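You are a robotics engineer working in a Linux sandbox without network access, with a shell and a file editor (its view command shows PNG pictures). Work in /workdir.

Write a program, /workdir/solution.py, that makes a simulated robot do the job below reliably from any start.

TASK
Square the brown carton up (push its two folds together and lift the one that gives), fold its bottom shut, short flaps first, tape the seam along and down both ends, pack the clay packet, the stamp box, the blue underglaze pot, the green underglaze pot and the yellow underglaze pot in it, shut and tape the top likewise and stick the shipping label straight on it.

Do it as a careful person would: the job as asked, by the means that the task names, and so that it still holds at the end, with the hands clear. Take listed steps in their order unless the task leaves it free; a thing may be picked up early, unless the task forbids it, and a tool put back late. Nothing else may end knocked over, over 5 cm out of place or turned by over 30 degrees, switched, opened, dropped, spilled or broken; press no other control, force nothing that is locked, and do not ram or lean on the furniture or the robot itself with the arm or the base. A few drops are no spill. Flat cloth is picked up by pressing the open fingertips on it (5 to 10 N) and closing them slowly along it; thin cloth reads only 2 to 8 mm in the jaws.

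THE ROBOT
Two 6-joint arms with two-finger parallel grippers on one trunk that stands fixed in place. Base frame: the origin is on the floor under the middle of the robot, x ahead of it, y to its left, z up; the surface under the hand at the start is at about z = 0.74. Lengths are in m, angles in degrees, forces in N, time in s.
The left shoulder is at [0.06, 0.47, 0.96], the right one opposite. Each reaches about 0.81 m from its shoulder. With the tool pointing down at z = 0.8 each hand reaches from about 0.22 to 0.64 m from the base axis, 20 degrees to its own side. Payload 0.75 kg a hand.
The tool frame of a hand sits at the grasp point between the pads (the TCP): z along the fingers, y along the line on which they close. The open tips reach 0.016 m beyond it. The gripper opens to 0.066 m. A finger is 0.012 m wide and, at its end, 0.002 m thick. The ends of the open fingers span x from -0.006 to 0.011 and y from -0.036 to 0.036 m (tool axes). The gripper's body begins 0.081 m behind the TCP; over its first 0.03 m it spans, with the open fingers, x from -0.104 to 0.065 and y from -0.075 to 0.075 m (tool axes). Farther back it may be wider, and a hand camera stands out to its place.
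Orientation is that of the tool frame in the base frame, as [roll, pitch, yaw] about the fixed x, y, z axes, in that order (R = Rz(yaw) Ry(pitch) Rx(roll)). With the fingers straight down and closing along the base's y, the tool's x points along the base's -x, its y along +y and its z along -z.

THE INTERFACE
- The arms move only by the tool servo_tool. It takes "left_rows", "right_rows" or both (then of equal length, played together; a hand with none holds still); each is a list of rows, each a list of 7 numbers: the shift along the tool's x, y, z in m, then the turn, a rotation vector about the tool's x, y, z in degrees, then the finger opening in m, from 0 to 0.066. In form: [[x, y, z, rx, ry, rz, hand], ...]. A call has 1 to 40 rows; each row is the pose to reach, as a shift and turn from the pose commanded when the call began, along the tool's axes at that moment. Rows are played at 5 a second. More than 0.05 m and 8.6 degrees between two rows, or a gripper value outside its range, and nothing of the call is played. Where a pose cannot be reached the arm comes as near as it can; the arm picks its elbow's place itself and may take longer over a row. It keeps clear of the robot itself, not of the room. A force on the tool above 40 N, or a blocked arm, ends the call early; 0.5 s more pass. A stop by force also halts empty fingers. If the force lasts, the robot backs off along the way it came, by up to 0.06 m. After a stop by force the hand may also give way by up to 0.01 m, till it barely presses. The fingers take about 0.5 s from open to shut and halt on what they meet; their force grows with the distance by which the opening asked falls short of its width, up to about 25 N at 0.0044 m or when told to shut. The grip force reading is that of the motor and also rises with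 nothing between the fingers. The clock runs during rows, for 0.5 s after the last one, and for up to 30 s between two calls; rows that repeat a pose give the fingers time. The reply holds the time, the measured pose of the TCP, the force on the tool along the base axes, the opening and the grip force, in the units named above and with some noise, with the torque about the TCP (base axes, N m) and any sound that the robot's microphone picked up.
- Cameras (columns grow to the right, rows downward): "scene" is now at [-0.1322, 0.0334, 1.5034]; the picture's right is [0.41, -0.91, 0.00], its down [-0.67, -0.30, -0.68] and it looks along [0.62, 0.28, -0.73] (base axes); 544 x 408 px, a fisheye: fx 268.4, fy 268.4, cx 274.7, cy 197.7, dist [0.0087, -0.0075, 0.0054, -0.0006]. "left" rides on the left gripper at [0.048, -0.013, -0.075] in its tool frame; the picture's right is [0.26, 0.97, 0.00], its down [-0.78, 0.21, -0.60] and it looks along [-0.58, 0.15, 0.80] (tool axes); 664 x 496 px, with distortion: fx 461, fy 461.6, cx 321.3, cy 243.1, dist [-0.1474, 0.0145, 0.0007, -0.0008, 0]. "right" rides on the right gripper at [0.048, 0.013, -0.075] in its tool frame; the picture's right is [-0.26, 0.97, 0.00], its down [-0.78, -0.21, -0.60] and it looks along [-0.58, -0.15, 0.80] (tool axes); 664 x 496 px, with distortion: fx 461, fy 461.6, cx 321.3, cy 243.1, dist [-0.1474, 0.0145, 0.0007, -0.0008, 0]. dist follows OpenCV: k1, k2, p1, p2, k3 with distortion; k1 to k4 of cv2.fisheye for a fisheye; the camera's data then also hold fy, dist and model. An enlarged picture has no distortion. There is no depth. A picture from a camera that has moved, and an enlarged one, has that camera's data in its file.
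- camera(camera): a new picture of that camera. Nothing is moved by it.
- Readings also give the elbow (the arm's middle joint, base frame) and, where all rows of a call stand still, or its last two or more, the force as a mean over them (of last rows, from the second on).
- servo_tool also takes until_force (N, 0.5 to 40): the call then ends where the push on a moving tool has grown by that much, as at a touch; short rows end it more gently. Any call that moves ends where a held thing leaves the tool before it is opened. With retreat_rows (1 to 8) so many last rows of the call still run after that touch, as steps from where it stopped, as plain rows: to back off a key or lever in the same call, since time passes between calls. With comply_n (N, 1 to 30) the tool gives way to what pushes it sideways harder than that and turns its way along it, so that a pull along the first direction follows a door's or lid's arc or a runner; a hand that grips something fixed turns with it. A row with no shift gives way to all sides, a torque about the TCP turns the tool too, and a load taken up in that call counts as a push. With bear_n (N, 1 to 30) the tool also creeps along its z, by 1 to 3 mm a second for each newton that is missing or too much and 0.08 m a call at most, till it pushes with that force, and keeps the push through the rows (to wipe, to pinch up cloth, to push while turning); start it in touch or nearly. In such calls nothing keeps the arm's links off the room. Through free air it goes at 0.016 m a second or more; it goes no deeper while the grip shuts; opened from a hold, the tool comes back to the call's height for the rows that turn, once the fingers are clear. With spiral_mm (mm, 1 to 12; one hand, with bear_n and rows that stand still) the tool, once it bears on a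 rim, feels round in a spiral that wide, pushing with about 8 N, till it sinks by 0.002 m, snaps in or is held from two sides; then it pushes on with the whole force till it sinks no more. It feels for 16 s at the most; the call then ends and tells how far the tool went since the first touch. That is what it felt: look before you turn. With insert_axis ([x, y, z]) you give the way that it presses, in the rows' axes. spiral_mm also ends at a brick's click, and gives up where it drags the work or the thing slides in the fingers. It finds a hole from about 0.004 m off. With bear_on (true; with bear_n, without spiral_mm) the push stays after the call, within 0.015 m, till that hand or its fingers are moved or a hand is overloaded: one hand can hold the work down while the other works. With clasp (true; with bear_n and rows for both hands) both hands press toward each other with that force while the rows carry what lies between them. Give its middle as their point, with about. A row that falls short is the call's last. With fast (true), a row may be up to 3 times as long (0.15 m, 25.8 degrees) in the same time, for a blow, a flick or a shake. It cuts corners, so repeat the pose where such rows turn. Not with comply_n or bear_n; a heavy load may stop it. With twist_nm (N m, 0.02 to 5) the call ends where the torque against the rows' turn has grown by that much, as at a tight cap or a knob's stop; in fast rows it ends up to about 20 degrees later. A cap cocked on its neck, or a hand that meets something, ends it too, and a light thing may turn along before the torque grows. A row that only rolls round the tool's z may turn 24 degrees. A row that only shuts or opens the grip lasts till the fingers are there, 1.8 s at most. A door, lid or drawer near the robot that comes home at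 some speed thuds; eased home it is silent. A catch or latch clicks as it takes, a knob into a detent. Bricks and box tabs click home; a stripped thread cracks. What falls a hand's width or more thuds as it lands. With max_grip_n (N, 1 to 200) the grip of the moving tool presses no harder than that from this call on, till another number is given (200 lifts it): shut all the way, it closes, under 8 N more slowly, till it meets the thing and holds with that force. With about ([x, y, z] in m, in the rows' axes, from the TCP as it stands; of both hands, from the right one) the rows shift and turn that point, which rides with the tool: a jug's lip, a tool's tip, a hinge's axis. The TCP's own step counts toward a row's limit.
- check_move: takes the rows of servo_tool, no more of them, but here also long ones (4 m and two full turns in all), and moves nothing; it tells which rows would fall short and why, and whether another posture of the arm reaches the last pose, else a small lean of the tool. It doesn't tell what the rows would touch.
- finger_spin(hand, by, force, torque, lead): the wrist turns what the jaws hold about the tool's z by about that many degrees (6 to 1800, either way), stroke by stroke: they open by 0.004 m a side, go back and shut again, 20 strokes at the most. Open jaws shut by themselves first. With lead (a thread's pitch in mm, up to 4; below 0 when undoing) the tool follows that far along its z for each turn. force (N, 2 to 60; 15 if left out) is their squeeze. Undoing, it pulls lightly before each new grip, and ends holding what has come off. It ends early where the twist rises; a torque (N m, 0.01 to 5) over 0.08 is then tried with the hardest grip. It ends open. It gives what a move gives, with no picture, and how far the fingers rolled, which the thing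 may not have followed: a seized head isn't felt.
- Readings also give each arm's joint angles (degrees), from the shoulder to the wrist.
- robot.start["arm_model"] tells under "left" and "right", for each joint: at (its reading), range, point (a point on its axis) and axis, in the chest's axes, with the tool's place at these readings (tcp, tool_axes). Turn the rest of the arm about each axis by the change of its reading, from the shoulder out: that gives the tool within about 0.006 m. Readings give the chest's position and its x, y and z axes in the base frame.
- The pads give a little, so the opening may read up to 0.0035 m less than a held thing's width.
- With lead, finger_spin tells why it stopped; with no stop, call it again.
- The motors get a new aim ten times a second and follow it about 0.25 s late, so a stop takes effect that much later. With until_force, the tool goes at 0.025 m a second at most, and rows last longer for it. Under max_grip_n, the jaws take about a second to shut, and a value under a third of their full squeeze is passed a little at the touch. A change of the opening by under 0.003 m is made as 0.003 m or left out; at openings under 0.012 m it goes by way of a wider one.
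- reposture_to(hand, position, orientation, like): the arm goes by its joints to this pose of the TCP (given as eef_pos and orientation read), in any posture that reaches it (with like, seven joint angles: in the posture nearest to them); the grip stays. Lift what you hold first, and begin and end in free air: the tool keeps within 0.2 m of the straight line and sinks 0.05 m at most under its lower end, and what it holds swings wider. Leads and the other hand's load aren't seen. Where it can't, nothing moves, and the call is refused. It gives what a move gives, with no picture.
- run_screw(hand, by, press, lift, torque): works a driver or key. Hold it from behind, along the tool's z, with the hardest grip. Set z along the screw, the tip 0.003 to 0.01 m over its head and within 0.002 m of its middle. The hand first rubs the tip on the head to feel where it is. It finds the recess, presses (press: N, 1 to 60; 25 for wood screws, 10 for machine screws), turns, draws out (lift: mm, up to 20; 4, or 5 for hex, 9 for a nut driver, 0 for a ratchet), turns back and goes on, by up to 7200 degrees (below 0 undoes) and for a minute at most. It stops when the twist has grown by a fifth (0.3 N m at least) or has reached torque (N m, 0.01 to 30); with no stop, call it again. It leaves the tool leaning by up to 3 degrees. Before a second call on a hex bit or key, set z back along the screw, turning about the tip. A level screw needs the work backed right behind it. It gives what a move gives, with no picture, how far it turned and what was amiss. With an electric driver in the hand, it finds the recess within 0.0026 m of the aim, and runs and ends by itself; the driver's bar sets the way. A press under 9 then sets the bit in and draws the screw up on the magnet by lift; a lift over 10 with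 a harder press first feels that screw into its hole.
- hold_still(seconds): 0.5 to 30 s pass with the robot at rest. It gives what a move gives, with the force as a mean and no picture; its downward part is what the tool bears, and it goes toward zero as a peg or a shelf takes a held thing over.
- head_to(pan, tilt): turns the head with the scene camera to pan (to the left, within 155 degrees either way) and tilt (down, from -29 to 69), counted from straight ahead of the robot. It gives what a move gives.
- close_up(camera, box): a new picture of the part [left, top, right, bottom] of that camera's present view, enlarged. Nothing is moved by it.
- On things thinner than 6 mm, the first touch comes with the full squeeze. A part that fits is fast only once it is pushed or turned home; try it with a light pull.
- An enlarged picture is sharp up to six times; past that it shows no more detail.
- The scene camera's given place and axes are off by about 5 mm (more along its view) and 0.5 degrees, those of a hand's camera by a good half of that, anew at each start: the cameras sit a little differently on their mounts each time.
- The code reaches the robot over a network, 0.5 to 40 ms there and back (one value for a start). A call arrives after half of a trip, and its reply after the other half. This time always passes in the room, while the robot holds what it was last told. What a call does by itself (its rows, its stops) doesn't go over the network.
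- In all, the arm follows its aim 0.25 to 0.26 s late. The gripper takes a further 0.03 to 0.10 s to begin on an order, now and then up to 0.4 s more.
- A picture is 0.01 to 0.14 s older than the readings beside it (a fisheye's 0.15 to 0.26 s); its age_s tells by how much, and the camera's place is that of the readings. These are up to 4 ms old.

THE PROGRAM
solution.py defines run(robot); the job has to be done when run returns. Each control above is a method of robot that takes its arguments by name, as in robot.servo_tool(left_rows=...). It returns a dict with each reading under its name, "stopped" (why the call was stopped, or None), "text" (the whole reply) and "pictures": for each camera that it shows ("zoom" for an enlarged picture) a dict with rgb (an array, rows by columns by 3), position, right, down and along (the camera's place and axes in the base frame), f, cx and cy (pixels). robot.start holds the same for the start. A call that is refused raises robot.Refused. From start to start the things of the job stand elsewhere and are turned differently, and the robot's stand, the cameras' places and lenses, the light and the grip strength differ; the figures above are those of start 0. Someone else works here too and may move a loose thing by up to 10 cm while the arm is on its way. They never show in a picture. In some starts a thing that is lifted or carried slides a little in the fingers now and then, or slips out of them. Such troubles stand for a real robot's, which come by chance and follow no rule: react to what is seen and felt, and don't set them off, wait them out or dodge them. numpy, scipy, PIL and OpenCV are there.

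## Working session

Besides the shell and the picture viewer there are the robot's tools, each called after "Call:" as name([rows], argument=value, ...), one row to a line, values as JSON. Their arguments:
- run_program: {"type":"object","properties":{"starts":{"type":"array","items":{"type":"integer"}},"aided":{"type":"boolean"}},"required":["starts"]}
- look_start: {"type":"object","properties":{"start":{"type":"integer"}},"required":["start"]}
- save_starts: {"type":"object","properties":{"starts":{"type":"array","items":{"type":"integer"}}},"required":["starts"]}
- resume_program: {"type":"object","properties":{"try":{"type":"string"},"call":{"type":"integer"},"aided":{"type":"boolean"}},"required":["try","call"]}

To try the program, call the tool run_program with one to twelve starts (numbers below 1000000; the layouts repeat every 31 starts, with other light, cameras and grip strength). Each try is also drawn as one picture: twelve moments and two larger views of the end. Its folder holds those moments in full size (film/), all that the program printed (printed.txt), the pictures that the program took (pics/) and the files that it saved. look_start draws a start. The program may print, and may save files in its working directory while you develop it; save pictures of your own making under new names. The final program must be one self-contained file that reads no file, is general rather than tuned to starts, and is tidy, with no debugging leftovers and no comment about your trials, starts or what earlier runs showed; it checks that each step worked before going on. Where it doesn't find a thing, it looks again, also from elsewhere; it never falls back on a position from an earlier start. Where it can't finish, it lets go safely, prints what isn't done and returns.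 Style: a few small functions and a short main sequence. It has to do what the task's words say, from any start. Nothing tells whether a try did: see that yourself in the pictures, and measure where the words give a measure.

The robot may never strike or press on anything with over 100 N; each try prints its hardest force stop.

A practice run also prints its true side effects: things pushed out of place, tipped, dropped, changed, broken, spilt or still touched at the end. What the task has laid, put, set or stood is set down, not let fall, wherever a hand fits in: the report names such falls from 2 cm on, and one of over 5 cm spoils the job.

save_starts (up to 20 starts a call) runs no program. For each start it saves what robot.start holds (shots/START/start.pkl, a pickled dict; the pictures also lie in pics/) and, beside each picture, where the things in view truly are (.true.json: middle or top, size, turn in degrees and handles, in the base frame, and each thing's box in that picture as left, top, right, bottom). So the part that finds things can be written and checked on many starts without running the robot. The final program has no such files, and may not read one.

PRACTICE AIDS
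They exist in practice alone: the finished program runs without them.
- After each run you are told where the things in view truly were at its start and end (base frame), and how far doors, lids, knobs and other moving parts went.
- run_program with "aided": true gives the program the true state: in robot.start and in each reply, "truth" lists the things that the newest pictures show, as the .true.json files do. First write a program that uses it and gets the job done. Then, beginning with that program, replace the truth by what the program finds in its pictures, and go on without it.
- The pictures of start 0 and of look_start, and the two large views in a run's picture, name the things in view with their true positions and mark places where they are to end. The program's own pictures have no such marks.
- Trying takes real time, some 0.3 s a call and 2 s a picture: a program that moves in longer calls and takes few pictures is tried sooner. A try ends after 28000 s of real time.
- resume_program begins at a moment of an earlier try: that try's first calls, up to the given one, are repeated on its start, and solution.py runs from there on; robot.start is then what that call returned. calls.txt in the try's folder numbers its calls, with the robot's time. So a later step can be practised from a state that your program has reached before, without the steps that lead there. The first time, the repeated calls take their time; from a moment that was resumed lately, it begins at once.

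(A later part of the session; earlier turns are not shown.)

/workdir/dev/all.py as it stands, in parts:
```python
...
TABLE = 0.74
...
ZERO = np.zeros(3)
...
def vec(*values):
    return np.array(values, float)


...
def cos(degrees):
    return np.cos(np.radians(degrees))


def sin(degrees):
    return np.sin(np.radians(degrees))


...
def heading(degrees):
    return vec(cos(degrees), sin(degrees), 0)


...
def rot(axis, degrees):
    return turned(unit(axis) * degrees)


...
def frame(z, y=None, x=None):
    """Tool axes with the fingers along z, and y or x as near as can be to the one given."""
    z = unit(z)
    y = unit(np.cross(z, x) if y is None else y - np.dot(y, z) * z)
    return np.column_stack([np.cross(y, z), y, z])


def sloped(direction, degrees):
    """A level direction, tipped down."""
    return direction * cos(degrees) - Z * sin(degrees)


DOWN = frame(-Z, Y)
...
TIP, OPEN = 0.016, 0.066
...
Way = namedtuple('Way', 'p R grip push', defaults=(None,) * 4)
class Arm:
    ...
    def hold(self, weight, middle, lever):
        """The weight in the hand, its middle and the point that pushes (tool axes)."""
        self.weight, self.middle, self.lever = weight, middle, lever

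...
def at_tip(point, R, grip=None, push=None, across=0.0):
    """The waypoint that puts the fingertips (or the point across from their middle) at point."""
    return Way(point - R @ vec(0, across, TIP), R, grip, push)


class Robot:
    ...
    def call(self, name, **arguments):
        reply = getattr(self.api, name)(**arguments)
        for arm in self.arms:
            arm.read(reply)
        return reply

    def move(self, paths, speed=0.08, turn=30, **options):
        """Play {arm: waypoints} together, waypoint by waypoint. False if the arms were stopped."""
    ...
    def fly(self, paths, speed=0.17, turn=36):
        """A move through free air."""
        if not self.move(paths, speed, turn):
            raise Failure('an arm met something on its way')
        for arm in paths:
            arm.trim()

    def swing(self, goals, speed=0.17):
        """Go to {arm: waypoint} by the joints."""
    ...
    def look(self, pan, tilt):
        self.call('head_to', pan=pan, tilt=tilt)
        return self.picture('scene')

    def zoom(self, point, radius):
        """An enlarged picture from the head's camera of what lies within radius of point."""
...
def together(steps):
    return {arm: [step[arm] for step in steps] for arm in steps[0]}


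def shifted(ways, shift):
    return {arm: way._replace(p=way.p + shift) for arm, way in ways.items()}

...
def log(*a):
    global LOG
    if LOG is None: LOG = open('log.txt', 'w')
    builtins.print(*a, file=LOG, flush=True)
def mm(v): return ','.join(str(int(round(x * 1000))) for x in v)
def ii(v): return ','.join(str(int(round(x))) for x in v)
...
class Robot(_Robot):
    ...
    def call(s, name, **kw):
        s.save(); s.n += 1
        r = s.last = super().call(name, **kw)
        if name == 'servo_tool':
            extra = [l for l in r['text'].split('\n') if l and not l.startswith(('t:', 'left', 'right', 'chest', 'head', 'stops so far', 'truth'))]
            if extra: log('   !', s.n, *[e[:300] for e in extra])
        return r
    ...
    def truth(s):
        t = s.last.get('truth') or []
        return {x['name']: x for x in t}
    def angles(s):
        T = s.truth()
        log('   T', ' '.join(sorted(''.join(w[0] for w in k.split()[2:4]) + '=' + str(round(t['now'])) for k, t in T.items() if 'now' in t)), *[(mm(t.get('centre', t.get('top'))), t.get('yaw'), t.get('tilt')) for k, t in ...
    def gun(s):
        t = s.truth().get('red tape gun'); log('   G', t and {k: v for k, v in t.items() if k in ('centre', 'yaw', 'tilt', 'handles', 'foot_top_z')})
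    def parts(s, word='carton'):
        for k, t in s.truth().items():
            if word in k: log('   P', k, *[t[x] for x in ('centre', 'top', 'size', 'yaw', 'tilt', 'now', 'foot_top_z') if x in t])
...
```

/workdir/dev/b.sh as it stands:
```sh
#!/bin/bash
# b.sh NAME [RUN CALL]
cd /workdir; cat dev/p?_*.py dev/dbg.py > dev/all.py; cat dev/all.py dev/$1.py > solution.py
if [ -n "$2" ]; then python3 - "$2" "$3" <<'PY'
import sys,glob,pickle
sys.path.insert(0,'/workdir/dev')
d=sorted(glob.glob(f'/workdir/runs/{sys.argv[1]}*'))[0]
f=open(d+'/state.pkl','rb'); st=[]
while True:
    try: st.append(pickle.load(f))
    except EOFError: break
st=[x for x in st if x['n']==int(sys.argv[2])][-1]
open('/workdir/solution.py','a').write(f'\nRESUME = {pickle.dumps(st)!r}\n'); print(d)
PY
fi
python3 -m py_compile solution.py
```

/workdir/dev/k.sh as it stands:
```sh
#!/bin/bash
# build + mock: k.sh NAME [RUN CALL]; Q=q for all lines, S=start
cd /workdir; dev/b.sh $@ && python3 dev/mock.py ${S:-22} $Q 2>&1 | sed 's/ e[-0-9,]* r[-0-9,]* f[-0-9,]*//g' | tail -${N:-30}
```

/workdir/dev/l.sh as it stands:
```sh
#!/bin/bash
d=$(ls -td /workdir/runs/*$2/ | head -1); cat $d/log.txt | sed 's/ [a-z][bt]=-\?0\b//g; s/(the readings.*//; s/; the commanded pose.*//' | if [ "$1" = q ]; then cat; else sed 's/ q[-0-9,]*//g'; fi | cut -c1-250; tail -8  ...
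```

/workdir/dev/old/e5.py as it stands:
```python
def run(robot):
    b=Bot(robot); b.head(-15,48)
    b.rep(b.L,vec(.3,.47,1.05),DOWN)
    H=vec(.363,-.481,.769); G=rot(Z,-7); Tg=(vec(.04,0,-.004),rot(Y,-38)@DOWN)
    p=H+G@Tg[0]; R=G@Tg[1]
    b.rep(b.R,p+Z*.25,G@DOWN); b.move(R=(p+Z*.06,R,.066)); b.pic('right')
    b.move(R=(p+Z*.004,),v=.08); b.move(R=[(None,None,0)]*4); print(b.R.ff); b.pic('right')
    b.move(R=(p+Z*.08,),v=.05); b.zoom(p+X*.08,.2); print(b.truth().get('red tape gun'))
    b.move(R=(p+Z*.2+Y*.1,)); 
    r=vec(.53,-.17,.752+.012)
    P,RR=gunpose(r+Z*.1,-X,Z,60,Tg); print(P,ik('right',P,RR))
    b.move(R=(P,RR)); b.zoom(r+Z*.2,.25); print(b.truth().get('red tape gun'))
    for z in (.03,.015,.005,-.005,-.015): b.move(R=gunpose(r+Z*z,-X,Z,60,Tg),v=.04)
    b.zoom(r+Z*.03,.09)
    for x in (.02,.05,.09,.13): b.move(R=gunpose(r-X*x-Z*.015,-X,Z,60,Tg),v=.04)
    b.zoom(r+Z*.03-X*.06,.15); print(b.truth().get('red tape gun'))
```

View /workdir/tmp/m.png

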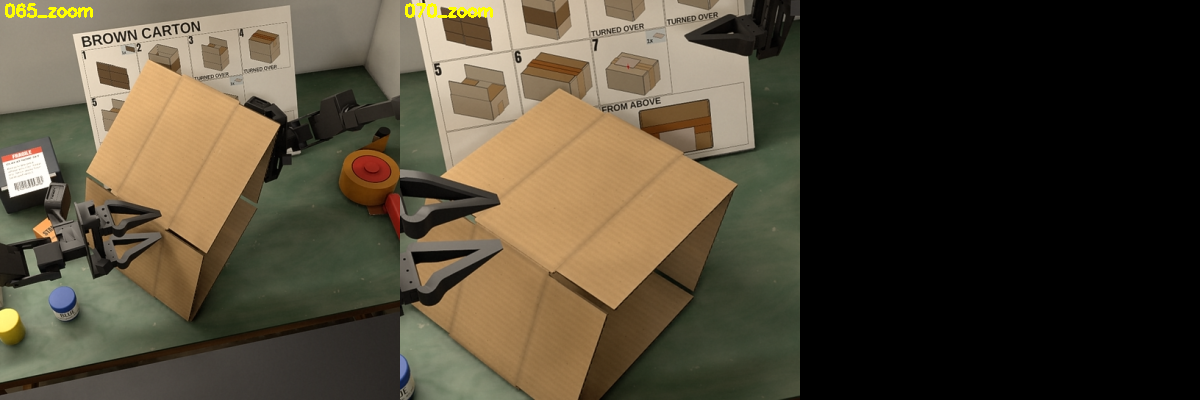

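```bash
cd /workdir
cat > dev/e4.py <<'EOF'
def main(b):
    L,R=b.arms
    b.fly({R:Way(R.goal.p+Z*.05,push=ZERO)}); b.look(-12,48)
    c=vec(.444,-.171,TABLE); f0=-3
    def hand(P,az,be,e,grip,r=.05,off=ZERO):
        f=heading(az); H=P-sloped(f,be)*.187+sloped(f,be-90)*.155; z=sloped(f,e)
        return Way(H-z*r+off,frame(z,x=np.cross(f,Z)),grip)
    P0=c+heading(f0)*.131
    w=hand(P0,f0,0,25,.066,.11,-Z*.035)
    b.swing({R:w._replace(p=w.p+Z*.1),L:Way(vec(.3,.4,1.05),DOWN)}); b.fly({R:w}); b.fly({R:hand(P0,f0,0,25,.066,.05,-Z*.018)},.06); b.zoom(c+Z*.1-X*.05,.2)
    b.move({R:[hand(P0,f0,0,25,.02),hand(P0,f0,0,25,0),Way(),Way()]},.03); b.angles()
    end=vec(.42,-.12,TABLE); P1=end-heading(45)*.079
    b.move({R:[hand(P0,f0,15,32,0),hand((P0+P1)/2,22,28,40,0),hand(P1,47,30,42,0),hand(P1,45,32,42,0)]}); b.angles(); b.zoom(end+Z*.1,.28)
    b.move({R:[hand(P1,45,be,e,0) for be,e in((45,48),(60,55),(75,62),(90,70))]}); b.angles(); b.zoom(end+Z*.1,.28)
    b.move({R:[Way(grip=.04),Way()]}); b.fly({R:hand(P1,45,90,70,.04,.14)}); b.fly({R:Way(R.goal.p-Y*.2)}); b.zoom(end+Z*.13,.2); b.parts()
EOF
Q=q dev/k.sh e4 021 39
```

```text
/workdir/runs/021_start22
40 R p432,-253,970 w40 q14,9,105,42,62,-95 |
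43 R p285,-164,1006 w66 q82,1,122,109,-72,-150 | L p298,402,1052 w0 q16,-22,113,0,88,16 |
44 R p287,-163,900 w66 q82,17,127,101,-67,-130 |
45 R p346,-164,900 w66 q72,19,124,94,-61,-131 |
47 R p344,-166,923 w0 q72,15,125,96,-62,-134 |
48 R p283,-255,1007 w0 q43,-35,144,4,22,-95 |
50 R p460,-78,975 w0 q44,28,69,0,63,-90 |
52 R p460,-78,975 w40 q44,28,69,0,63,-90 |
53 R p438,-102,1069 w40 q44,20,64,0,75,-90 |
54 R p438,-302,1056 w40 q20,-1,94,9,69,-117 |
```

Call:
resume_program(try="runs/021_start22", call=39, aided=true)

```text
start 22: the program ran to its end; ended at 90 s after 16 calls; force stops 0; side effects: none; picture: runs/026_start22/film.png
truly, at the start (base frame, m): brown carton middle [0.429, -0.042, 0.742], turned -90.0 degrees; clay packet middle [0.393, 0.279, 0.759], turned 7.0 degrees; brown carton inside top [0.38, -0.042, 0.818], turned -90.0 degrees; stamp box middle [0.492, 0.137, 0.756], turned -51.0 degrees; blue underglaze pot middle [0.34, 0.128, 0.763], turned -78.0 degrees; green underglaze pot middle [0.501, 0.263, 0.763], turned 10.0 degrees; yellow underglaze pot middle [0.318, 0.215, 0.763], turned 116.0 degrees; shipping label middle [0.613, 0.182, 0.815], turned -79.0 degrees; brown carton left bottom flap middle [0.339, -0.007, 0.748], turned to 0.0 degrees (shut 90.0, open 0.0); brown carton front bottom flap middle [0.335, -0.042, 0.742], turned to 0.0 degrees (shut 90.0, open 0.0); label feeder middle [0.639, 0.186, 0.777], turned -79.0 degrees; brown carton left wall middle [0.429, -0.007, 0.748], turned to 2.0 degrees (shut 90.0, open 0.0); brown carton back bottom flap middle [0.335, -0.192, 0.751], turned to 0.0 degrees (shut 90.0, open 0.0); brown carton left top flap middle [0.519, -0.007, 0.748], turned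 to 0.0 degrees (shut 90.0, open 0.0); brown carton back wall middle [0.429, -0.192, 0.751], turned to 178.0 degrees (shut 90.0, open 0.0); middle mould piece middle [0.5, 0.579, 0.779], turned -85.0 degrees
truly, at the end (base frame, m): brown carton middle [0.364, -0.17, 0.871], turned -45.0 degrees; clay packet middle [0.393, 0.279, 0.759], turned 7.0 degrees; brown carton inside top [0.418, -0.116, 0.921], turned -45.0 degrees; stamp box middle [0.492, 0.137, 0.756], turned -51.0 degrees; blue underglaze pot middle [0.34, 0.128, 0.763], turned -78.0 degrees; green underglaze pot middle [0.501, 0.263, 0.763], turned 10.0 degrees; yellow underglaze pot middle [0.318, 0.215, 0.763], turned 116.0 degrees; shipping label middle [0.613, 0.182, 0.815], turned -79.0 degrees; brown carton right bottom flap middle [0.499, -0.197, 0.961], turned to -0.0 degrees (shut 90.0, open 0.0); brown carton front bottom flap middle [0.365, -0.17, 0.965], turned to 0.9 degrees (shut 90.0, open 0.0); brown carton right wall middle [0.499, -0.196, 0.871], turned to 88.2 degrees (shut 90.0, open 0.0); brown carton back bottom flap middle [0.475, -0.066, 0.965], turned to 2.3 degrees (shut 90.0, open 0.0); brown carton left bottom flap middle [0.341, -0.039, 0.961], turned to 0.0 degrees (shut 90.0, open 0.0); brown carton back wall middle [0.476, -0.065, 0.871], turned to 91.8 degrees (shut 90.0, open 0.0); brown carton right top flap middle [0.499, -0.197, 0.782], turned to -0.0 degrees (shut 90.0, open 0.0); brown carton front top flap middle [0.365, -0.17, 0.778], turned to 1.4 degrees (shut 90.0, open 0.0)
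truly, parts that move: brown carton left bottom flap turns from 90 (shut) to 0 (open) degrees: 0 at the start, 0 to 0 on the way, 0 at the end; brown carton front bottom flap turns from 90 (shut) to 0 (open) degrees: 0 at the start, 0 to 0.9 on the way, 0.9 at the end; brown carton left wall turns from 90 (shut) to 0 (open) degrees: 2 at the start, 2 to 89.6 on the way, 88.2 at the end; brown carton back bottom flap turns from 90 (shut) to 0 (open) degrees: 0 at the start, -20.2 to 16.1 on the way, 2.3 at the end; brown carton left top flap turns from 90 (shut) to 0 (open) degrees: 0 at the start, 0 to 0.1 on the way, 0.1 at the end; brown carton back wall turns from 90 (shut) to 0 (open) degrees: 178 at the start, 90.4 to 178 on the way, 91.8 at the end; brown carton right wall turns from 90 (shut) to 0 (open) degrees: 89.6 at the start, 86.4 to 89.6 on the way, 88.2 at the end; brown carton right bottom flap turns from 90 (shut) to 0 (open) degrees: -0 at the start, -0 to -0 on the way, -0 at the end
```

```bash
cd /workdir; dev/l.sh | tail -n +2 | head -48; python3 dev/m.py - 4 350
```

```text
43 R p290,-166,1008 e1,-3,2 r0,0,0 f2,4,-1 w66 | L p298,434,1038 e-2,34,-12 r-2,0,0 f4,0,2 w0 |
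44 R p290,-162,909 e1,1,3 r0,0,0 f0,0,2 w66 |
45 R p343,-165,897 e0,0,-1 r0,0,0 f-2,-3,2 w66 |
47 R p345,-164,922 e2,2,6 r0,-1,0 f0,-1,0 w3 |
   T bb=-20 bw=93 fb=1 lw=87 rw=87 ('441,-172,742', -95.0, 0)
48 R p281,-258,999 e-3,-2,-5 r0,1,0 f-1,-2,-3 w2 |
   T bb=-6 bw=93 fb=1 lw=87 rw=87 ('279,-256,814', -47.0, 34) ('280,-254,906', -47.0, None)
50 R p464,-77,984 e3,2,10 r1,-1,0 f0,-3,5 w2 |
   T bb=16 bw=92 fb=1 lw=88 rw=88 ('373,-161,866', -46.0, 83) ('424,-112,925', -46.0, None)
52 R p463,-78,976 e1,1,2 r0,0,0 f-2,-1,2 w41 |
53 R p439,-99,1052 e-1,1,-6 r0,1,0 f0,0,-2 w40 |
54 R p441,-302,1060 e1,-2,1 r0,0,0 f4,2,1 w40 |
   P brown carton [0.364, -0.17, 0.871] [0.22, 0.111, 0.004] -45.0 90 [0.816, 0.927]
   P brown carton inside [0.418, -0.116, 0.921] [0.208, 0.138] -45.0
   P brown carton right bottom flap [0.499, -0.197, 0.961] -0.0
   P brown carton front bottom flap [0.365, -0.17, 0.965] 0.9
   P brown carton right wall [0.499, -0.196, 0.871] 88.2
   P brown carton back bottom flap [0.475, -0.066, 0.965] 2.3
   P brown carton left bottom flap [0.341, -0.039, 0.961] 0.0
   P brown carton back wall [0.476, -0.065, 0.871] 91.8
   P brown carton right top flap [0.499, -0.197, 0.782] -0.0
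   P brown carton front top flap [0.365, -0.17, 0.778] 1.4
/workdir/runs/026_start22 4
```

View /workdir/tmp/m.png

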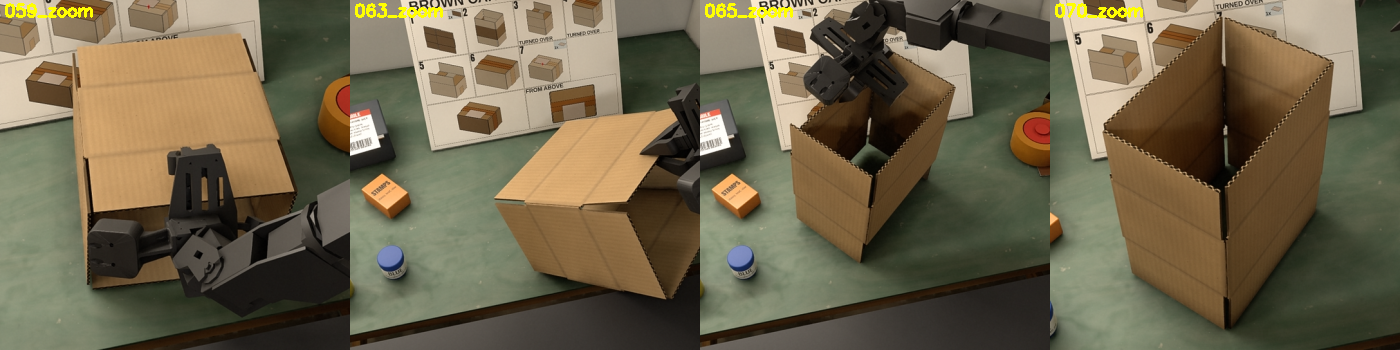

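```bash
cd /workdir
cat > dev/gunlib.py <<'EOF'
ROLLER=vec(.235,-.033,0)
def gunway(r,t,n,al,Tg,push=ZERO):
    gx=-(cos(al)*t+sin(al)*n); gy=-sin(al)*t+cos(al)*n; G=np.column_stack([gx,gy,np.cross(gx,gy)])
    return Way(r+G@(Tg[0]-ROLLER),G@Tg[1],0,push)
Tg=(vec(.04,0,-.004),rot(Y,-36)@DOWN)
c=vec(.42,-.118,.927); t=heading(135); s=heading(45)
EOF
cat dev/gunlib.py > dev/e5.py; cat >> dev/e5.py <<'EOF'
def main(b):
    L,R=b.arms; b.look(-12,48)
    def flap(H,d,a,r,Rt,F=0,off=0):
        n=Z*sin(a)-d*cos(a); return at_tip(H+(Z*cos(a)+d*sin(a))*r+n*(.0035+.006+off),Rt,0,-n*F)
    RL,RR=frame(sloped(-t,55),x=-Z),frame(sloped(t,55),x=-Z)
    S=lambda a,r,F=0,off=0:{L:flap(c+t*.107-Z*.004,-t,a,r,RL,F,off),R:flap(c-t*.107-Z*.004,t,a,r,RR,F,off)}
    b.swing(shifted(S(0,.06,0,.03),Z*.05)); b.fly(S(0,.06,0,.02))
    b.move(together([S(a,r,F) for a,r,F in((0,.06,0),(25,.058,1),(50,.055,1),(75,.05,1),(100,.047,2),(115,.045,2),(132,.045,3),(132,.045,3))]),.05); b.angles(); b.zoom(c,.22)
    b.move(together([S(a,.045) for a in(110,90,70)]),.05); b.fly(shifted(S(70,.045),Z*.08)); b.angles()
    RL,RR=frame(sloped(heading(-70),55),x=-X),frame(sloped(s,50),x=-Z)
    S=lambda a,r,F=0,off=0:{L:flap(c+s*.073+t*.05,-s,a,r,RL,F,off),R:flap(c-s*.073-t*.05,s,a,r,RR,F,off)}
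    b.fly(together([shifted(S(0,.06,0,.03),Z*.06),S(0,.06,0,.03)]))
    b.move(together([S(a,r,F) for a,r,F in((0,.06,0),(25,.058,1),(50,.055,1),(75,.052,2),(90,.05,6),(95,.05,8),(95,.05,8))]),.05); b.angles(); b.zoom(c,.22)
    b.move(together([S(a,.05) for a in(80,60,45)]),.05); b.fly(shifted(S(45,.05,0,.02),Z*.06)); b.angles()
    H=vec(.363,-.481,.769); G=rot(Z,-7); p=H+G@vec(.04,0,-.004); R0=G@DOWN
    RL=frame(sloped(-t,55),x=-Z)
    b.swing({R:Way(p+Z*.2,R0,.05)}); b.zoom(c,.2); b.angles()
    b.fly({L:at_tip(c+t*.075+Z*.07,RL,.05)}); b.move({L:at_tip(c+t*.075+Z*.008,RL,.05,-Z*8)},.04); b.angles(); b.zoom(c,.2)
    b.fly({R:Way(p+Z*.04)}); b.fly({R:Way(p)},.06); b.move({R:[Way(grip=0)]*4})
    R.hold(4.5,Tg[1].T@(vec(.11,.01,0)-Tg[0]),Tg[1].T@(ROLLER-Tg[0]))
    b.move({R:Way(p+Z*.2)},.06)
    g=lambda r,al,F=ZERO:gunway(r,t,Z,al,Tg,F)
    b.fly({R:[Way(p+Z*.28),g(c-t*.17+Z*.0,95)]}); b.zoom(c-t*.12+Z*.08,.25); b.gun(); b.angles()
EOF
Q=q N=40 dev/k.sh e5 026 55
```

```text
/workdir/runs/026_start22
FAILURE a pose is out of reach
```

```bash
cd /workdir; sed -i 's/frame(sloped(t,55),x=-Z)$/frame(sloped(heading(100),55),x=-Z)/' dev/e5.py; Q=q N=40 dev/k.sh e5 026 55
```

```text
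/workdir/runs/026_start22
58 L p309,-11,1049 w0 q67,15,80,-16,53,28 | R p527,-232,1048 w0 q14,30,56,35,91,-84 |
59 L p320,-10,991 w0 q66,18,86,-17,45,30 | R p514,-221,1001 w0 q16,28,68,35,81,-90 |
60 L p358,-65,912 w0 q64,35,74,-17,39,29 | R p473,-185,902 w0 q22,29,87,39,63,-94 |
62 L p360,-65,969 w0 q64,31,69,-14,47,25 | R p474,-178,965 w0 q23,24,81,36,70,-88 |
63 L p361,-66,1051 w0 q64,30,55,-12,61,21 | R p473,-178,1045 w0 q23,22,70,34,81,-80 |
64 L p463,10,996 w0 q44,32,63,17,55,42 | R p366,-239,990 w0 q33,-14,128,17,29,-25 |
65 L p393,-53,917 w0 q55,37,68,12,45,52 | R p425,-181,926 w0 q36,7,117,18,20,-24 |
67 L p415,-43,992 w0 q52,33,62,13,51,50 | R p418,-196,987 w0 q35,-2,116,14,26,-20 |
68 L p425,-33,1055 w0 q51,34,48,12,65,53 | R p409,-205,1066 w0 q34,-9,108,10,40,-15 |
69 R p404,-488,962 w50 q-3,1,108,-1,71,5 |
71 L p355,-59,1016 w50 q64,28,65,-13,53,23 |
72 L p356,-53,918 w50 q64,33,74,-15,44,28 |
74 R p398,-486,801 w50 q-3,17,122,0,41,4 |
75 R p402,-486,764 w50 q-3,23,122,0,34,4 |
76 R p402,-486,765 w0 q-3,23,122,0,34,4 |
77 R p409,-487,980 w0 q-3,-2,108,0,71,4 |
78 R p578,-265,1135 w0 q11,11,78,41,49,132 |
```

Call:
resume_program(try="runs/026_start22", call=55, aided=true)

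```text
start 22: the program ran to its end; ended at 134 s after 24 calls; force stops 0; side effects: tape gun is still touched; carton left bottom is still touched; carton front bottom is still touched; picture: runs/027_start22/film.png
truly, at the start (base frame, m): brown carton middle [0.429, -0.042, 0.742], turned -90.0 degrees; clay packet middle [0.393, 0.279, 0.759], turned 7.0 degrees; brown carton inside top [0.38, -0.042, 0.818], turned -90.0 degrees; stamp box middle [0.492, 0.137, 0.756], turned -51.0 degrees; blue underglaze pot middle [0.34, 0.128, 0.763], turned -78.0 degrees; green underglaze pot middle [0.501, 0.263, 0.763], turned 10.0 degrees; yellow underglaze pot middle [0.318, 0.215, 0.763], turned 116.0 degrees; shipping label middle [0.613, 0.182, 0.815], turned -79.0 degrees; brown carton left bottom flap middle [0.339, -0.007, 0.748], turned to 0.0 degrees (shut 90.0, open 0.0); brown carton front bottom flap middle [0.335, -0.042, 0.742], turned to 0.0 degrees (shut 90.0, open 0.0); label feeder middle [0.639, 0.186, 0.777], turned -79.0 degrees; brown carton left wall middle [0.429, -0.007, 0.748], turned to 2.0 degrees (shut 90.0, open 0.0); brown carton back bottom flap middle [0.335, -0.192, 0.751], turned to 0.0 degrees (shut 90.0, open 0.0); brown carton left top flap middle [0.519, -0.007, 0.748], turned to 0.0 degrees (shut 90.0, open 0.0); brown carton back wall middle [0.429, -0.192, 0.751], turned to 178.0 degrees (shut 90.0, open 0.0); middle mould piece middle [0.5, 0.579, 0.779], turned -85.0 degrees
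truly, at the end (base frame, m): brown carton middle [0.301, -0.124, 0.871], turned -46.0 degrees; clay packet middle [0.393, 0.279, 0.759], turned 7.0 degrees; stamp box middle [0.492, 0.137, 0.756], turned -51.0 degrees; blue underglaze pot middle [0.34, 0.128, 0.763], turned -78.0 degrees; green underglaze pot middle [0.501, 0.263, 0.763], turned 10.0 degrees; yellow underglaze pot middle [0.318, 0.215, 0.763], turned 116.0 degrees; shipping label middle [0.613, 0.182, 0.815], turned -79.0 degrees; brown carton left bottom flap middle [0.305, -0.02, 0.936], turned to 71.2 degrees (shut 90.0, open 0.0); brown carton front bottom flap middle [0.3, -0.125, 0.965], turned to -0.8 degrees (shut 90.0, open 0.0); brown carton back bottom flap middle [0.416, -0.024, 0.965], turned to 0.4 degrees (shut 90.0, open 0.0); red tape gun middle [0.583, -0.284, 1.064], turned 95.0 degrees; brown carton right bottom flap middle [0.42, -0.137, 0.953], turned to 37.8 degrees (shut 90.0, open 0.0); brown carton back wall middle [0.416, -0.023, 0.872], turned to 92.9 degrees (shut 90.0, open 0.0); brown carton left wall middle [0.281, 0.007, 0.872], turned to 87.1 degrees (shut 90.0, open 0.0); brown carton right wall middle [0.436, -0.154, 0.872], turned to 87.1 degrees (shut 90.0, open 0.0); brown carton front top flap middle [0.302, -0.123, 0.778], turned to 1.8 degrees (shut 90.0, open 0.0)
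truly, parts that move: brown carton left bottom flap turns from 90 (shut) to 0 (open) degrees: 0 at the start, 0 to 120.9 on the way, 71.2 at the end; brown carton front bottom flap turns from 90 (shut) to 0 (open) degrees: 0 at the start, -0.8 to 3.9 on the way, -0.8 at the end; brown carton left wall turns from 90 (shut) to 0 (open) degrees: 2 at the start, 2 to 89.6 on the way, 87.1 at the end; brown carton back bottom flap turns from 90 (shut) to 0 (open) degrees: 0 at the start, -20.2 to 16.1 on the way, 0.4 at the end; brown carton left top flap turns from 90 (shut) to 0 (open) degrees: 0 at the start, 0 to 0.1 on the way, 0.1 at the end; brown carton back wall turns from 90 (shut) to 0 (open) degrees: 178 at the start, 90.4 to 178 on the way, 92.9 at the end; brown carton right wall turns from 90 (shut) to 0 (open) degrees: 89.6 at the start, 86.4 to 89.6 on the way, 87.1 at the end; brown carton right bottom flap turns from 90 (shut) to 0 (open) degrees: -0 at the start, -0 to 71 on the way, 37.8 at the end
```

```bash
cd /workdir; dev/l.sh | head -48; python3 dev/m.py - 3 400
```

```text
58 L p310,-1,1040 e0,7,-7 r1,0,0 f-2,5,-1 w0 | R p525,-230,1047 e0,0,0 r0,0,0 f-7,-2,-2 w0 |
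59 L p319,-13,996 e2,2,0 r0,0,0 f0,0,2 w0 | R p520,-223,992 e2,0,-4 r0,0,0 f8,2,0 w0 |
60 L p366,-66,920 e0,-3,7 r-1,-1,0 f3,-3,6 w0 | R p470,-161,954 e0,13,41 r3,-2,-1 f-5,2,33 w0 |
   T bb=2 bw=92 fb=1 lb=121 lw=88 rb=71 rw=88 ('371,-171,871', -44.0, 90) ('424,-115,921', -44.0, None)
62 L p366,-64,954 e1,-1,-6 r0,0,0 f4,-7,0 w0 | R p469,-173,964 e-1,2,4 r0,0,0 f0,1,0 w0 |
63 L p365,-65,1027 e0,-1,-13 r1,0,0 f0,0,-3 w0 | R p469,-176,1040 e0,-1,-1 r0,0,0 f1,0,-2 w0 |
   T bb=2 bw=92 fb=1 lb=62 lw=88 rb=38 rw=88 ('361,-172,871', -44.0, 90) ('414,-117,921', -44.0, None)
64 L p463,7,1005 e2,1,5 r0,0,0 f3,-5,1 w0 | R p366,-241,1005 e-3,-1,6 r0,0,1 f-1,0,2 w0 |
65 L p432,-28,942 e35,31,-4 r2,0,3 f0,16,15 w0 | R p452,-204,947 e19,-27,3 r1,0,-4 f-2,-18,20 w0 |
   T bb=2 bt=1 bw=91 fb=4 ft=-1 lb=62 lw=89 rb=38 ('474,-195,871', 1.0, 90) ('473,-119,921', 1.0, None)
67 L p421,-34,970 e8,9,-12 r2,1,1 f-1,6,-4 w0 | R p432,-212,979 e15,-20,-3 r0,0,-3 f6,-4,0 w0 |
68 L p427,-28,1053 e5,5,-4 r1,0,1 f-6,8,-4 w0 | R p412,-211,1052 e5,-9,-4 r0,0,-1 f0,-2,-4 w0 |
   T bb=2 bt=1 bw=92 fb=1 ft=-1 lb=62 lw=88 rb=38 ('402,-199,971', -11.0, 91) ('440,-127,1012', -11.0, None)
69 R p405,-477,964 e2,9,-1 r1,0,1 f-4,0,-1 w50 |
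   T bb=1 bt=1 bw=93 lb=61 lw=87 rb=38 ('393,-186,907', -11.0, 85) ('434,-121,956', -11.0, None)
71 L p354,-65,1012 e-7,-7,1 r0,0,-1 f4,-9,1 w50 |
72 L p355,-58,941 e-6,0,-7 r1,1,0 f-1,2,6 w50 |
   T bt=1 bw=93 fb=-1 ft=2 lb=71 lw=87 rb=38 rw=87 ('300,-124,871', -46.0, 90)
74 R p403,-486,807 e1,0,2 r0,0,0 f1,-1,2 w50 |
75 R p403,-486,764 e0,0,-1 r0,0,0 f0,0,2 w50 |
76 R p403,-485,764 e0,1,-1 r0,0,0 f2,1,3 w22 |
77 R p401,-485,964 e-1,1,-2 r0,0,0 f2,0,-7 w22 |
78 R p575,-268,1116 e-3,3,-3 r0,0,1 f-2,-1,-6 w22 |
   G {'centre': [0.583, -0.283, 1.064], 'yaw': 95.0, 'tilt': 94, 'foot_top_z': [0.905, 1.224], 'handles': [[0.572, -0.282, 1.159]]}
   T bw=93 fb=-1 ft=2 lb=71 lw=87 rb=38 rw=87 ('301,-124,871', -46.0, 90)
/workdir/runs/027_start22 6
```

View /workdir/tmp/m.png

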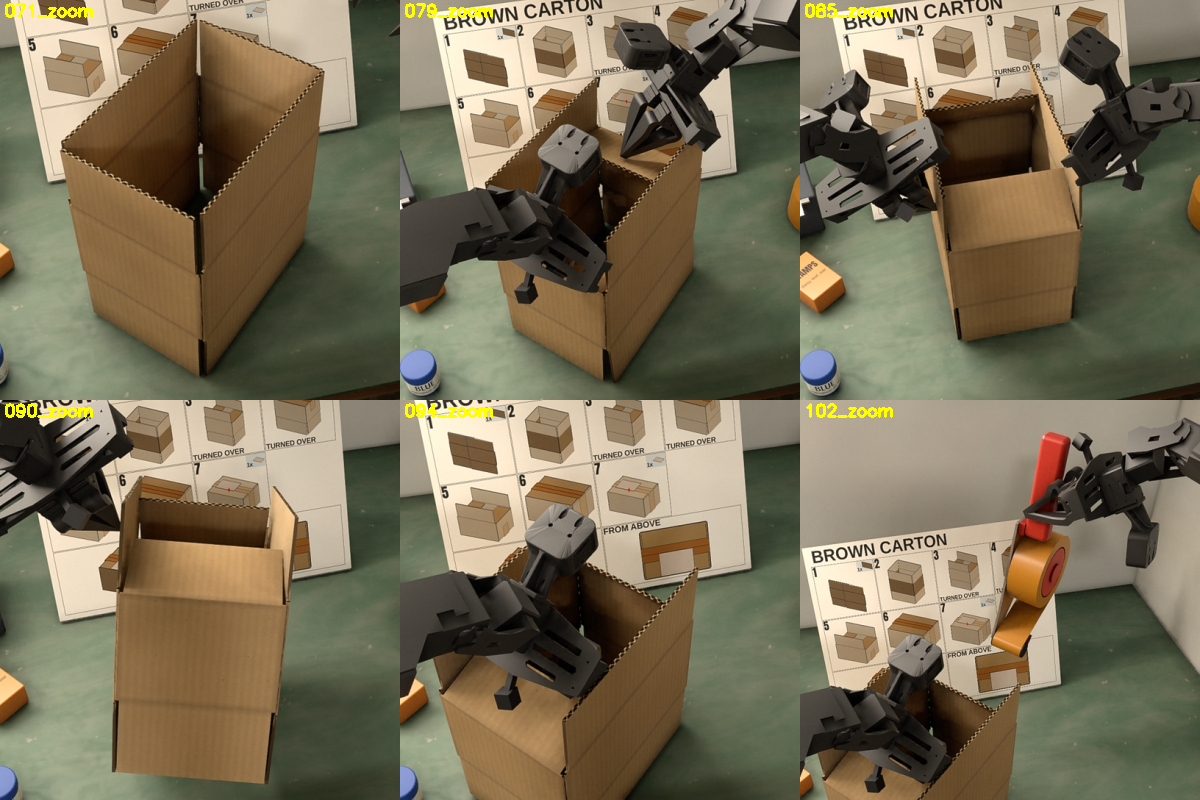

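```bash
cd /workdir; cat dev/gunlib.py > dev/e6.py; cat >> dev/e6.py <<'EOF'
def main(b):
    L,R=b.arms; b.look(-12,48); b.quiet=True
    Rt=frame(-Z,x=-s)
    def flap(H,d,a,r,F=0,off=0):
        n=Z*sin(a)-d*cos(a); return at_tip(H+(Z*cos(a)+d*sin(a))*r+n*(.0035+.002+off)+s*.012,Rt,0,-n*F)
    def now(tag): log(tag,[round(v['now'],1) for k,v in b.truth().items() if 'right bottom' in k],mm(R.p-R.goal.p))
    H=c-t*.107-Z*.004
    b.swing({R:Way(flap(H,t,0,.06,0,.03).p+Z*.03,Rt,0)}); b.fly({R:flap(H,t,0,.06,0,.02)})
    rad=lambda a:np.interp(a,[0,60,90,135,170],[.06,.055,.045,.032,.032])
    cur=0
    for top,dw in((60,0),(60,8),(90,0),(90,0),(90,8),(90,25),(135,0),(135,8),(160,3)):
        b.move({R:[flap(H,t,a,rad(a),a/60) for a in np.linspace(cur,top,6)]},.06)
        if dw: b.call('hold_still',seconds=dw)
        now(f'at {top} {dw}')
        if top>=135 and dw: b.zoom(c,.2)
        cur=top*.4
        b.move({R:[flap(H,t,a,rad(a),0,o) for a,o in zip(np.linspace(top,cur,4),(0,0,.005,.015))]},.08); now('   rest')
    b.call('hold_still',seconds=20); now('  later'); b.angles()
EOF
dev/k.sh e6 026 55
```

```text
/workdir/runs/026_start22
```

Call:
resume_program(try="runs/026_start22", call=55, aided=true)

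```text
start 22: the program ran to its end; ended at 210 s after 30 calls; force stops 0; side effects: none; picture: runs/028_start22/film.png
truly, at the start (base frame, m): brown carton middle [0.429, -0.042, 0.742], turned -90.0 degrees; clay packet middle [0.393, 0.279, 0.759], turned 7.0 degrees; brown carton inside top [0.38, -0.042, 0.818], turned -90.0 degrees; stamp box middle [0.492, 0.137, 0.756], turned -51.0 degrees; blue underglaze pot middle [0.34, 0.128, 0.763], turned -78.0 degrees; green underglaze pot middle [0.501, 0.263, 0.763], turned 10.0 degrees; yellow underglaze pot middle [0.318, 0.215, 0.763], turned 116.0 degrees; shipping label middle [0.613, 0.182, 0.815], turned -79.0 degrees; brown carton left bottom flap middle [0.339, -0.007, 0.748], turned to 0.0 degrees (shut 90.0, open 0.0); brown carton front bottom flap middle [0.335, -0.042, 0.742], turned to 0.0 degrees (shut 90.0, open 0.0); label feeder middle [0.639, 0.186, 0.777], turned -79.0 degrees; brown carton left wall middle [0.429, -0.007, 0.748], turned to 2.0 degrees (shut 90.0, open 0.0); brown carton back bottom flap middle [0.335, -0.192, 0.751], turned to 0.0 degrees (shut 90.0, open 0.0); brown carton left top flap middle [0.519, -0.007, 0.748], turned to 0.0 degrees (shut 90.0, open 0.0); brown carton back wall middle [0.429, -0.192, 0.751], turned to 178.0 degrees (shut 90.0, open 0.0); middle mould piece middle [0.5, 0.579, 0.779], turned -85.0 degrees
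truly, at the end (base frame, m): brown carton middle [0.311, -0.115, 0.871], turned -42.0 degrees; clay packet middle [0.393, 0.279, 0.759], turned 7.0 degrees; brown carton inside top [0.362, -0.058, 0.921], turned -42.0 degrees; stamp box middle [0.492, 0.137, 0.756], turned -51.0 degrees; blue underglaze pot middle [0.34, 0.128, 0.763], turned -78.0 degrees; green underglaze pot middle [0.501, 0.263, 0.763], turned 10.0 degrees; yellow underglaze pot middle [0.318, 0.215, 0.763], turned 116.0 degrees; shipping label middle [0.613, 0.182, 0.815], turned -79.0 degrees; brown carton right bottom flap middle [0.448, -0.136, 0.961], turned to -0.7 degrees (shut 90.0, open 0.0); brown carton right wall middle [0.447, -0.136, 0.871], turned to 87.4 degrees (shut 90.0, open 0.0); brown carton back bottom flap middle [0.418, -0.007, 0.965], turned to 2.3 degrees (shut 90.0, open 0.0); brown carton front bottom flap middle [0.311, -0.114, 0.965], turned to 0.9 degrees (shut 90.0, open 0.0); brown carton back wall middle [0.419, -0.006, 0.871], turned to 92.6 degrees (shut 90.0, open 0.0); brown carton right top flap middle [0.447, -0.136, 0.782], turned to -0.0 degrees (shut 90.0, open 0.0); brown carton left bottom flap middle [0.282, 0.015, 0.961], turned to 0.0 degrees (shut 90.0, open 0.0); brown carton back top flap middle [0.418, -0.006, 0.778], turned to 1.1 degrees (shut 90.0, open 0.0)
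truly, parts that move: brown carton left bottom flap turns from 90 (shut) to 0 (open) degrees: 0 at the start, 0 to 0 on the way, 0 at the end; brown carton front bottom flap turns from 90 (shut) to 0 (open) degrees: 0 at the start, 0 to 0.9 on the way, 0.9 at the end; brown carton left wall turns from 90 (shut) to 0 (open) degrees: 2 at the start, 2 to 2 on the way, 2 at the end; brown carton back bottom flap turns from 90 (shut) to 0 (open) degrees: 0 at the start, 0 to 2.3 on the way, 2.3 at the end; brown carton left top flap turns from 90 (shut) to 0 (open) degrees: 0 at the start, 0 to 0 on the way, 0 at the end; brown carton back wall turns from 90 (shut) to 0 (open) degrees: 178 at the start, 91.8 to 178 on the way, 92.6 at the end; brown carton right bottom flap turns from 90 (shut) to 0 (open) degrees: -0 at the start, -1.1 to 2.8 on the way, -0.7 at the end; brown carton right wall turns from 90 (shut) to 0 (open) degrees: 88.2 at the start, 87.4 to 88.2 on the way, 87.4 at the end
```

```bash
cd /workdir; dev/l.sh | head -48; python3 dev/m.py - 3 400 zoom
```

```text
at 60 0 [2.8] -1,0,-3
   rest [1.4] -1,-1,1
at 60 8 [1.9] -2,-1,-3
   rest [1.5] -2,-1,0
at 90 0 [2.0] -1,-1,-1
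   rest [1.5] -1,-1,2
at 90 0 [1.5] -2,-1,-1
   rest [1.5] -1,-1,1
at 90 8 [1.5] -2,-2,-5
   rest [1.5] -1,-2,1
at 90 25 [1.5] -1,-2,-5
   rest [1.5] -1,-1,1
at 135 0 [-0.8] 2,-5,2
   rest [-0.3] -2,-1,-6
at 135 8 [-1.1] 2,-5,2
   rest [-0.6] -2,0,-3
at 160 3 [-0.9] 7,-9,11
   rest [-0.7] -1,-1,-5
  later [-0.7] 0,-1,1
   T bb=2 bt=1 bw=93 fb=1 rb=-1 rw=87 ('311,-115,871', -42.0, 90) ('362,-58,921', -42.0, None)
/workdir/runs/028_start22 3
```

View /workdir/tmp/m.png

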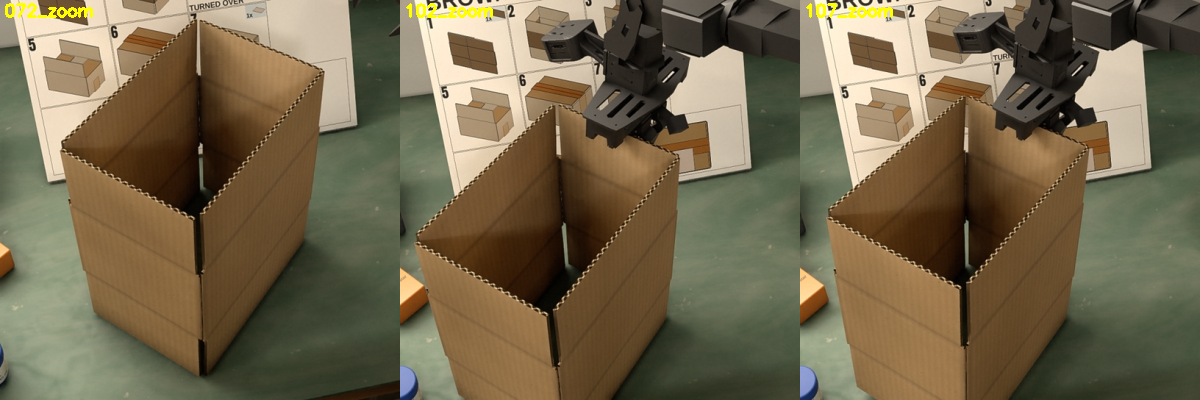

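```bash
cd /workdir; cat dev/gunlib.py > dev/e6.py; cat >> dev/e6.py <<'EOF'
def main(b):
    L,R=b.arms; b.look(-12,48); b.quiet=True
    def flap(H,d,az,a,F=0,off=0):
        r=np.interp(a,[0,60,90,135,170],[.06,.055,.045,.038,.035]); Rt=frame(sloped(heading(az),max(50,a-82)),x=-Z)
        n=Z*sin(a)-d*cos(a); return at_tip(H+(Z*cos(a)+d*sin(a))*r+n*(.0035+.008+off),Rt,0,-n*F)
    S=lambda a,F=0,off=0:{L:flap(c+t*.107-Z*.004,-t,-45,a,F,off),R:flap(c-t*.107-Z*.004,t,np.interp(a,[0,60],[108,135]),a,F,off)}
    def now(tag): log(tag,[round(v['now'],1) for k,v in sorted(b.truth().items()) if 'right bottom' in k or 'left bottom' in k],mm(L.p-L.goal.p),mm(R.p-R.goal.p),ii(L.force),ii(R.force))
    b.swing(shifted(S(0,0,.02),Z*.03)); b.fly(S(0,0,.015))
    cur=0
    for top,dw in((60,0),(60,8),(90,0),(90,0),(90,8),(90,25),(135,0),(135,0),(135,8),(160,0),(160,8)):
        b.move(together([S(a,a/50) for a in np.linspace(cur,top,6)]),.06)
        if dw: b.call('hold_still',seconds=dw)
        now(f'at {top} {dw}')
        if top>=135 and dw: b.zoom(c,.2)
        cur=top*.4
        b.move(together([S(a,0,o) for a,o in zip(np.linspace(top,cur,4),(0,0,.005,.012))]),.08); now('   rest')
    b.call('hold_still',seconds=20); now('  later'); b.angles()
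EOF
dev/k.sh e6 026 55
```

```text
/workdir/runs/026_start22
```

Call:
resume_program(try="runs/026_start22", call=55, aided=true)

```text
start 22: the program ran to its end; ended at 225 s after 34 calls; force stops 0; side effects: none; picture: runs/029_start22/film.png
truly, at the start (base frame, m): brown carton middle [0.429, -0.042, 0.742], turned -90.0 degrees; clay packet middle [0.393, 0.279, 0.759], turned 7.0 degrees; brown carton inside top [0.38, -0.042, 0.818], turned -90.0 degrees; stamp box middle [0.492, 0.137, 0.756], turned -51.0 degrees; blue underglaze pot middle [0.34, 0.128, 0.763], turned -78.0 degrees; green underglaze pot middle [0.501, 0.263, 0.763], turned 10.0 degrees; yellow underglaze pot middle [0.318, 0.215, 0.763], turned 116.0 degrees; shipping label middle [0.613, 0.182, 0.815], turned -79.0 degrees; brown carton left bottom flap middle [0.339, -0.007, 0.748], turned to 0.0 degrees (shut 90.0, open 0.0); brown carton front bottom flap middle [0.335, -0.042, 0.742], turned to 0.0 degrees (shut 90.0, open 0.0); label feeder middle [0.639, 0.186, 0.777], turned -79.0 degrees; brown carton left wall middle [0.429, -0.007, 0.748], turned to 2.0 degrees (shut 90.0, open 0.0); brown carton back bottom flap middle [0.335, -0.192, 0.751], turned to 0.0 degrees (shut 90.0, open 0.0); brown carton left top flap middle [0.519, -0.007, 0.748], turned to 0.0 degrees (shut 90.0, open 0.0); brown carton back wall middle [0.429, -0.192, 0.751], turned to 178.0 degrees (shut 90.0, open 0.0); middle mould piece middle [0.5, 0.579, 0.779], turned -85.0 degrees
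truly, at the end (base frame, m): brown carton middle [0.364, -0.177, 0.871], turned -43.0 degrees; clay packet middle [0.393, 0.279, 0.759], turned 7.0 degrees; brown carton inside top [0.416, -0.121, 0.921], turned -43.0 degrees; stamp box middle [0.492, 0.137, 0.756], turned -51.0 degrees; blue underglaze pot middle [0.34, 0.128, 0.763], turned -78.0 degrees; green underglaze pot middle [0.501, 0.263, 0.763], turned 10.0 degrees; yellow underglaze pot middle [0.318, 0.215, 0.763], turned 116.0 degrees; shipping label middle [0.613, 0.182, 0.815], turned -79.0 degrees; brown carton right bottom flap middle [0.467, -0.17, 0.928], turned to 82.4 degrees (shut 90.0, open 0.0); brown carton left bottom flap middle [0.361, -0.067, 0.924], turned to 89.4 degrees (shut 90.0, open 0.0); brown carton front bottom flap middle [0.363, -0.178, 0.965], turned to -1.5 degrees (shut 90.0, open 0.0); brown carton back bottom flap middle [0.464, -0.06, 0.965], turned to -0.7 degrees (shut 90.0, open 0.0); brown carton left wall middle [0.332, -0.043, 0.871], turned to 92.4 degrees (shut 90.0, open 0.0); brown carton right wall middle [0.496, -0.194, 0.871], turned to 92.4 degrees (shut 90.0, open 0.0); brown carton back wall middle [0.464, -0.06, 0.871], turned to 87.6 degrees (shut 90.0, open 0.0); brown carton left top flap middle [0.332, -0.043, 0.782], turned to 0.1 degrees (shut 90.0, open 0.0)
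truly, parts that move: brown carton left bottom flap turns from 90 (shut) to 0 (open) degrees: 0 at the start, 0 to 152.4 on the way, 89.4 at the end; brown carton front bottom flap turns from 90 (shut) to 0 (open) degrees: 0 at the start, -2.3 to 0.9 on the way, -1.5 at the end; brown carton left wall turns from 90 (shut) to 0 (open) degrees: 2 at the start, 2 to 93.6 on the way, 92.4 at the end; brown carton back bottom flap turns from 90 (shut) to 0 (open) degrees: 0 at the start, -1.1 to 2.3 on the way, -0.7 at the end; brown carton left top flap turns from 90 (shut) to 0 (open) degrees: 0 at the start, 0 to 0.1 on the way, 0.1 at the end; brown carton back wall turns from 90 (shut) to 0 (open) degrees: 178 at the start, 86.4 to 178 on the way, 87.6 at the end; brown carton right bottom flap turns from 90 (shut) to 0 (open) degrees: -0 at the start, -0 to 140.6 on the way, 82.4 at the end; brown carton right wall turns from 90 (shut) to 0 (open) degrees: 88.2 at the start, 86.8 to 93.6 on the way, 92.4 at the end
```

```bash
cd /workdir; dev/l.sh | head -48; python3 dev/m.py - 3 400 zoom
```

```text
at 60 0 [50.4, 45.2] -6,-2,-2 6,-8,2 -6,8,3 -6,-5,1
   rest [22.8, 20.1] 1,-1,-7 1,1,-3 4,-6,0 9,3,1
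at 60 8 [53.8, 47.6] -4,-1,-3 2,-1,3 -4,6,1 -4,-3,3
   rest [29.8, 25.8] 0,0,-7 1,0,-4 4,-7,1 9,3,1
at 90 0 [77.7, 74.7] 1,-3,4 -2,3,6 1,-2,8 1,2,8
   rest [38.1, 36.2] 1,-1,-7 1,0,-4 3,-7,0 8,4,0
at 90 0 [77.9, 75.2] 2,-2,4 -2,3,5 1,-1,8 0,1,7
   rest [40.0, 38.0] 0,0,-8 1,0,-4 3,-7,0 10,4,0
at 90 8 [79.4, 76.6] 3,-1,3 -2,3,4 1,-2,7 0,1,6
   rest [45.8, 43.9] 0,-1,-6 1,-1,-3 4,-7,0 8,3,0
at 90 25 [81.8, 79.3] 3,-1,1 -2,4,2 0,-2,6 -1,0,4
   rest [47.7, 46.1] 0,-2,-7 1,0,-3 4,-7,0 9,2,1
at 135 0 [127.8, 116.9] 1,-1,0 1,1,4 -1,2,3 -2,0,4
   rest [65.7, 59.5] 0,-1,-8 0,-1,-5 4,-8,-1 1,2,-2
at 135 0 [128.5, 119.0] 2,0,-1 1,1,2 0,3,3 3,4,4
   rest [68.8, 62.6] 0,-1,-8 1,0,-4 4,-7,-1 1,0,-3
at 135 8 [128.6, 118.3] 2,-1,-1 1,1,3 0,2,3 1,2,3
   rest [77.2, 70.2] 0,-1,-8 2,0,-5 4,-7,0 2,1,-3
at 160 0 [152.4, 140.6] -1,-1,-3 0,1,0 -1,4,1 5,4,3
   rest [84.9, 77.6] 0,0,-9 0,1,-5 0,1,-2 -3,-1,-1
at 160 8 [149.2, 138.0] -9,-10,0 -1,4,3 -3,1,1 2,5,1
   rest [89.4, 82.4] 0,0,-9 0,1,-5 0,0,-3 -3,-2,-3
  later [89.4, 82.4] -1,-2,-2 2,0,-2 1,-1,-1 -1,1,0
   T bb=-1 bw=88 fb=-2 lb=89 lw=92 rb=82 rw=92 ('364,-177,871', -43.0, 90) ('416,-121,921', -43.0, None)
/workdir/runs/029_start22 3
```

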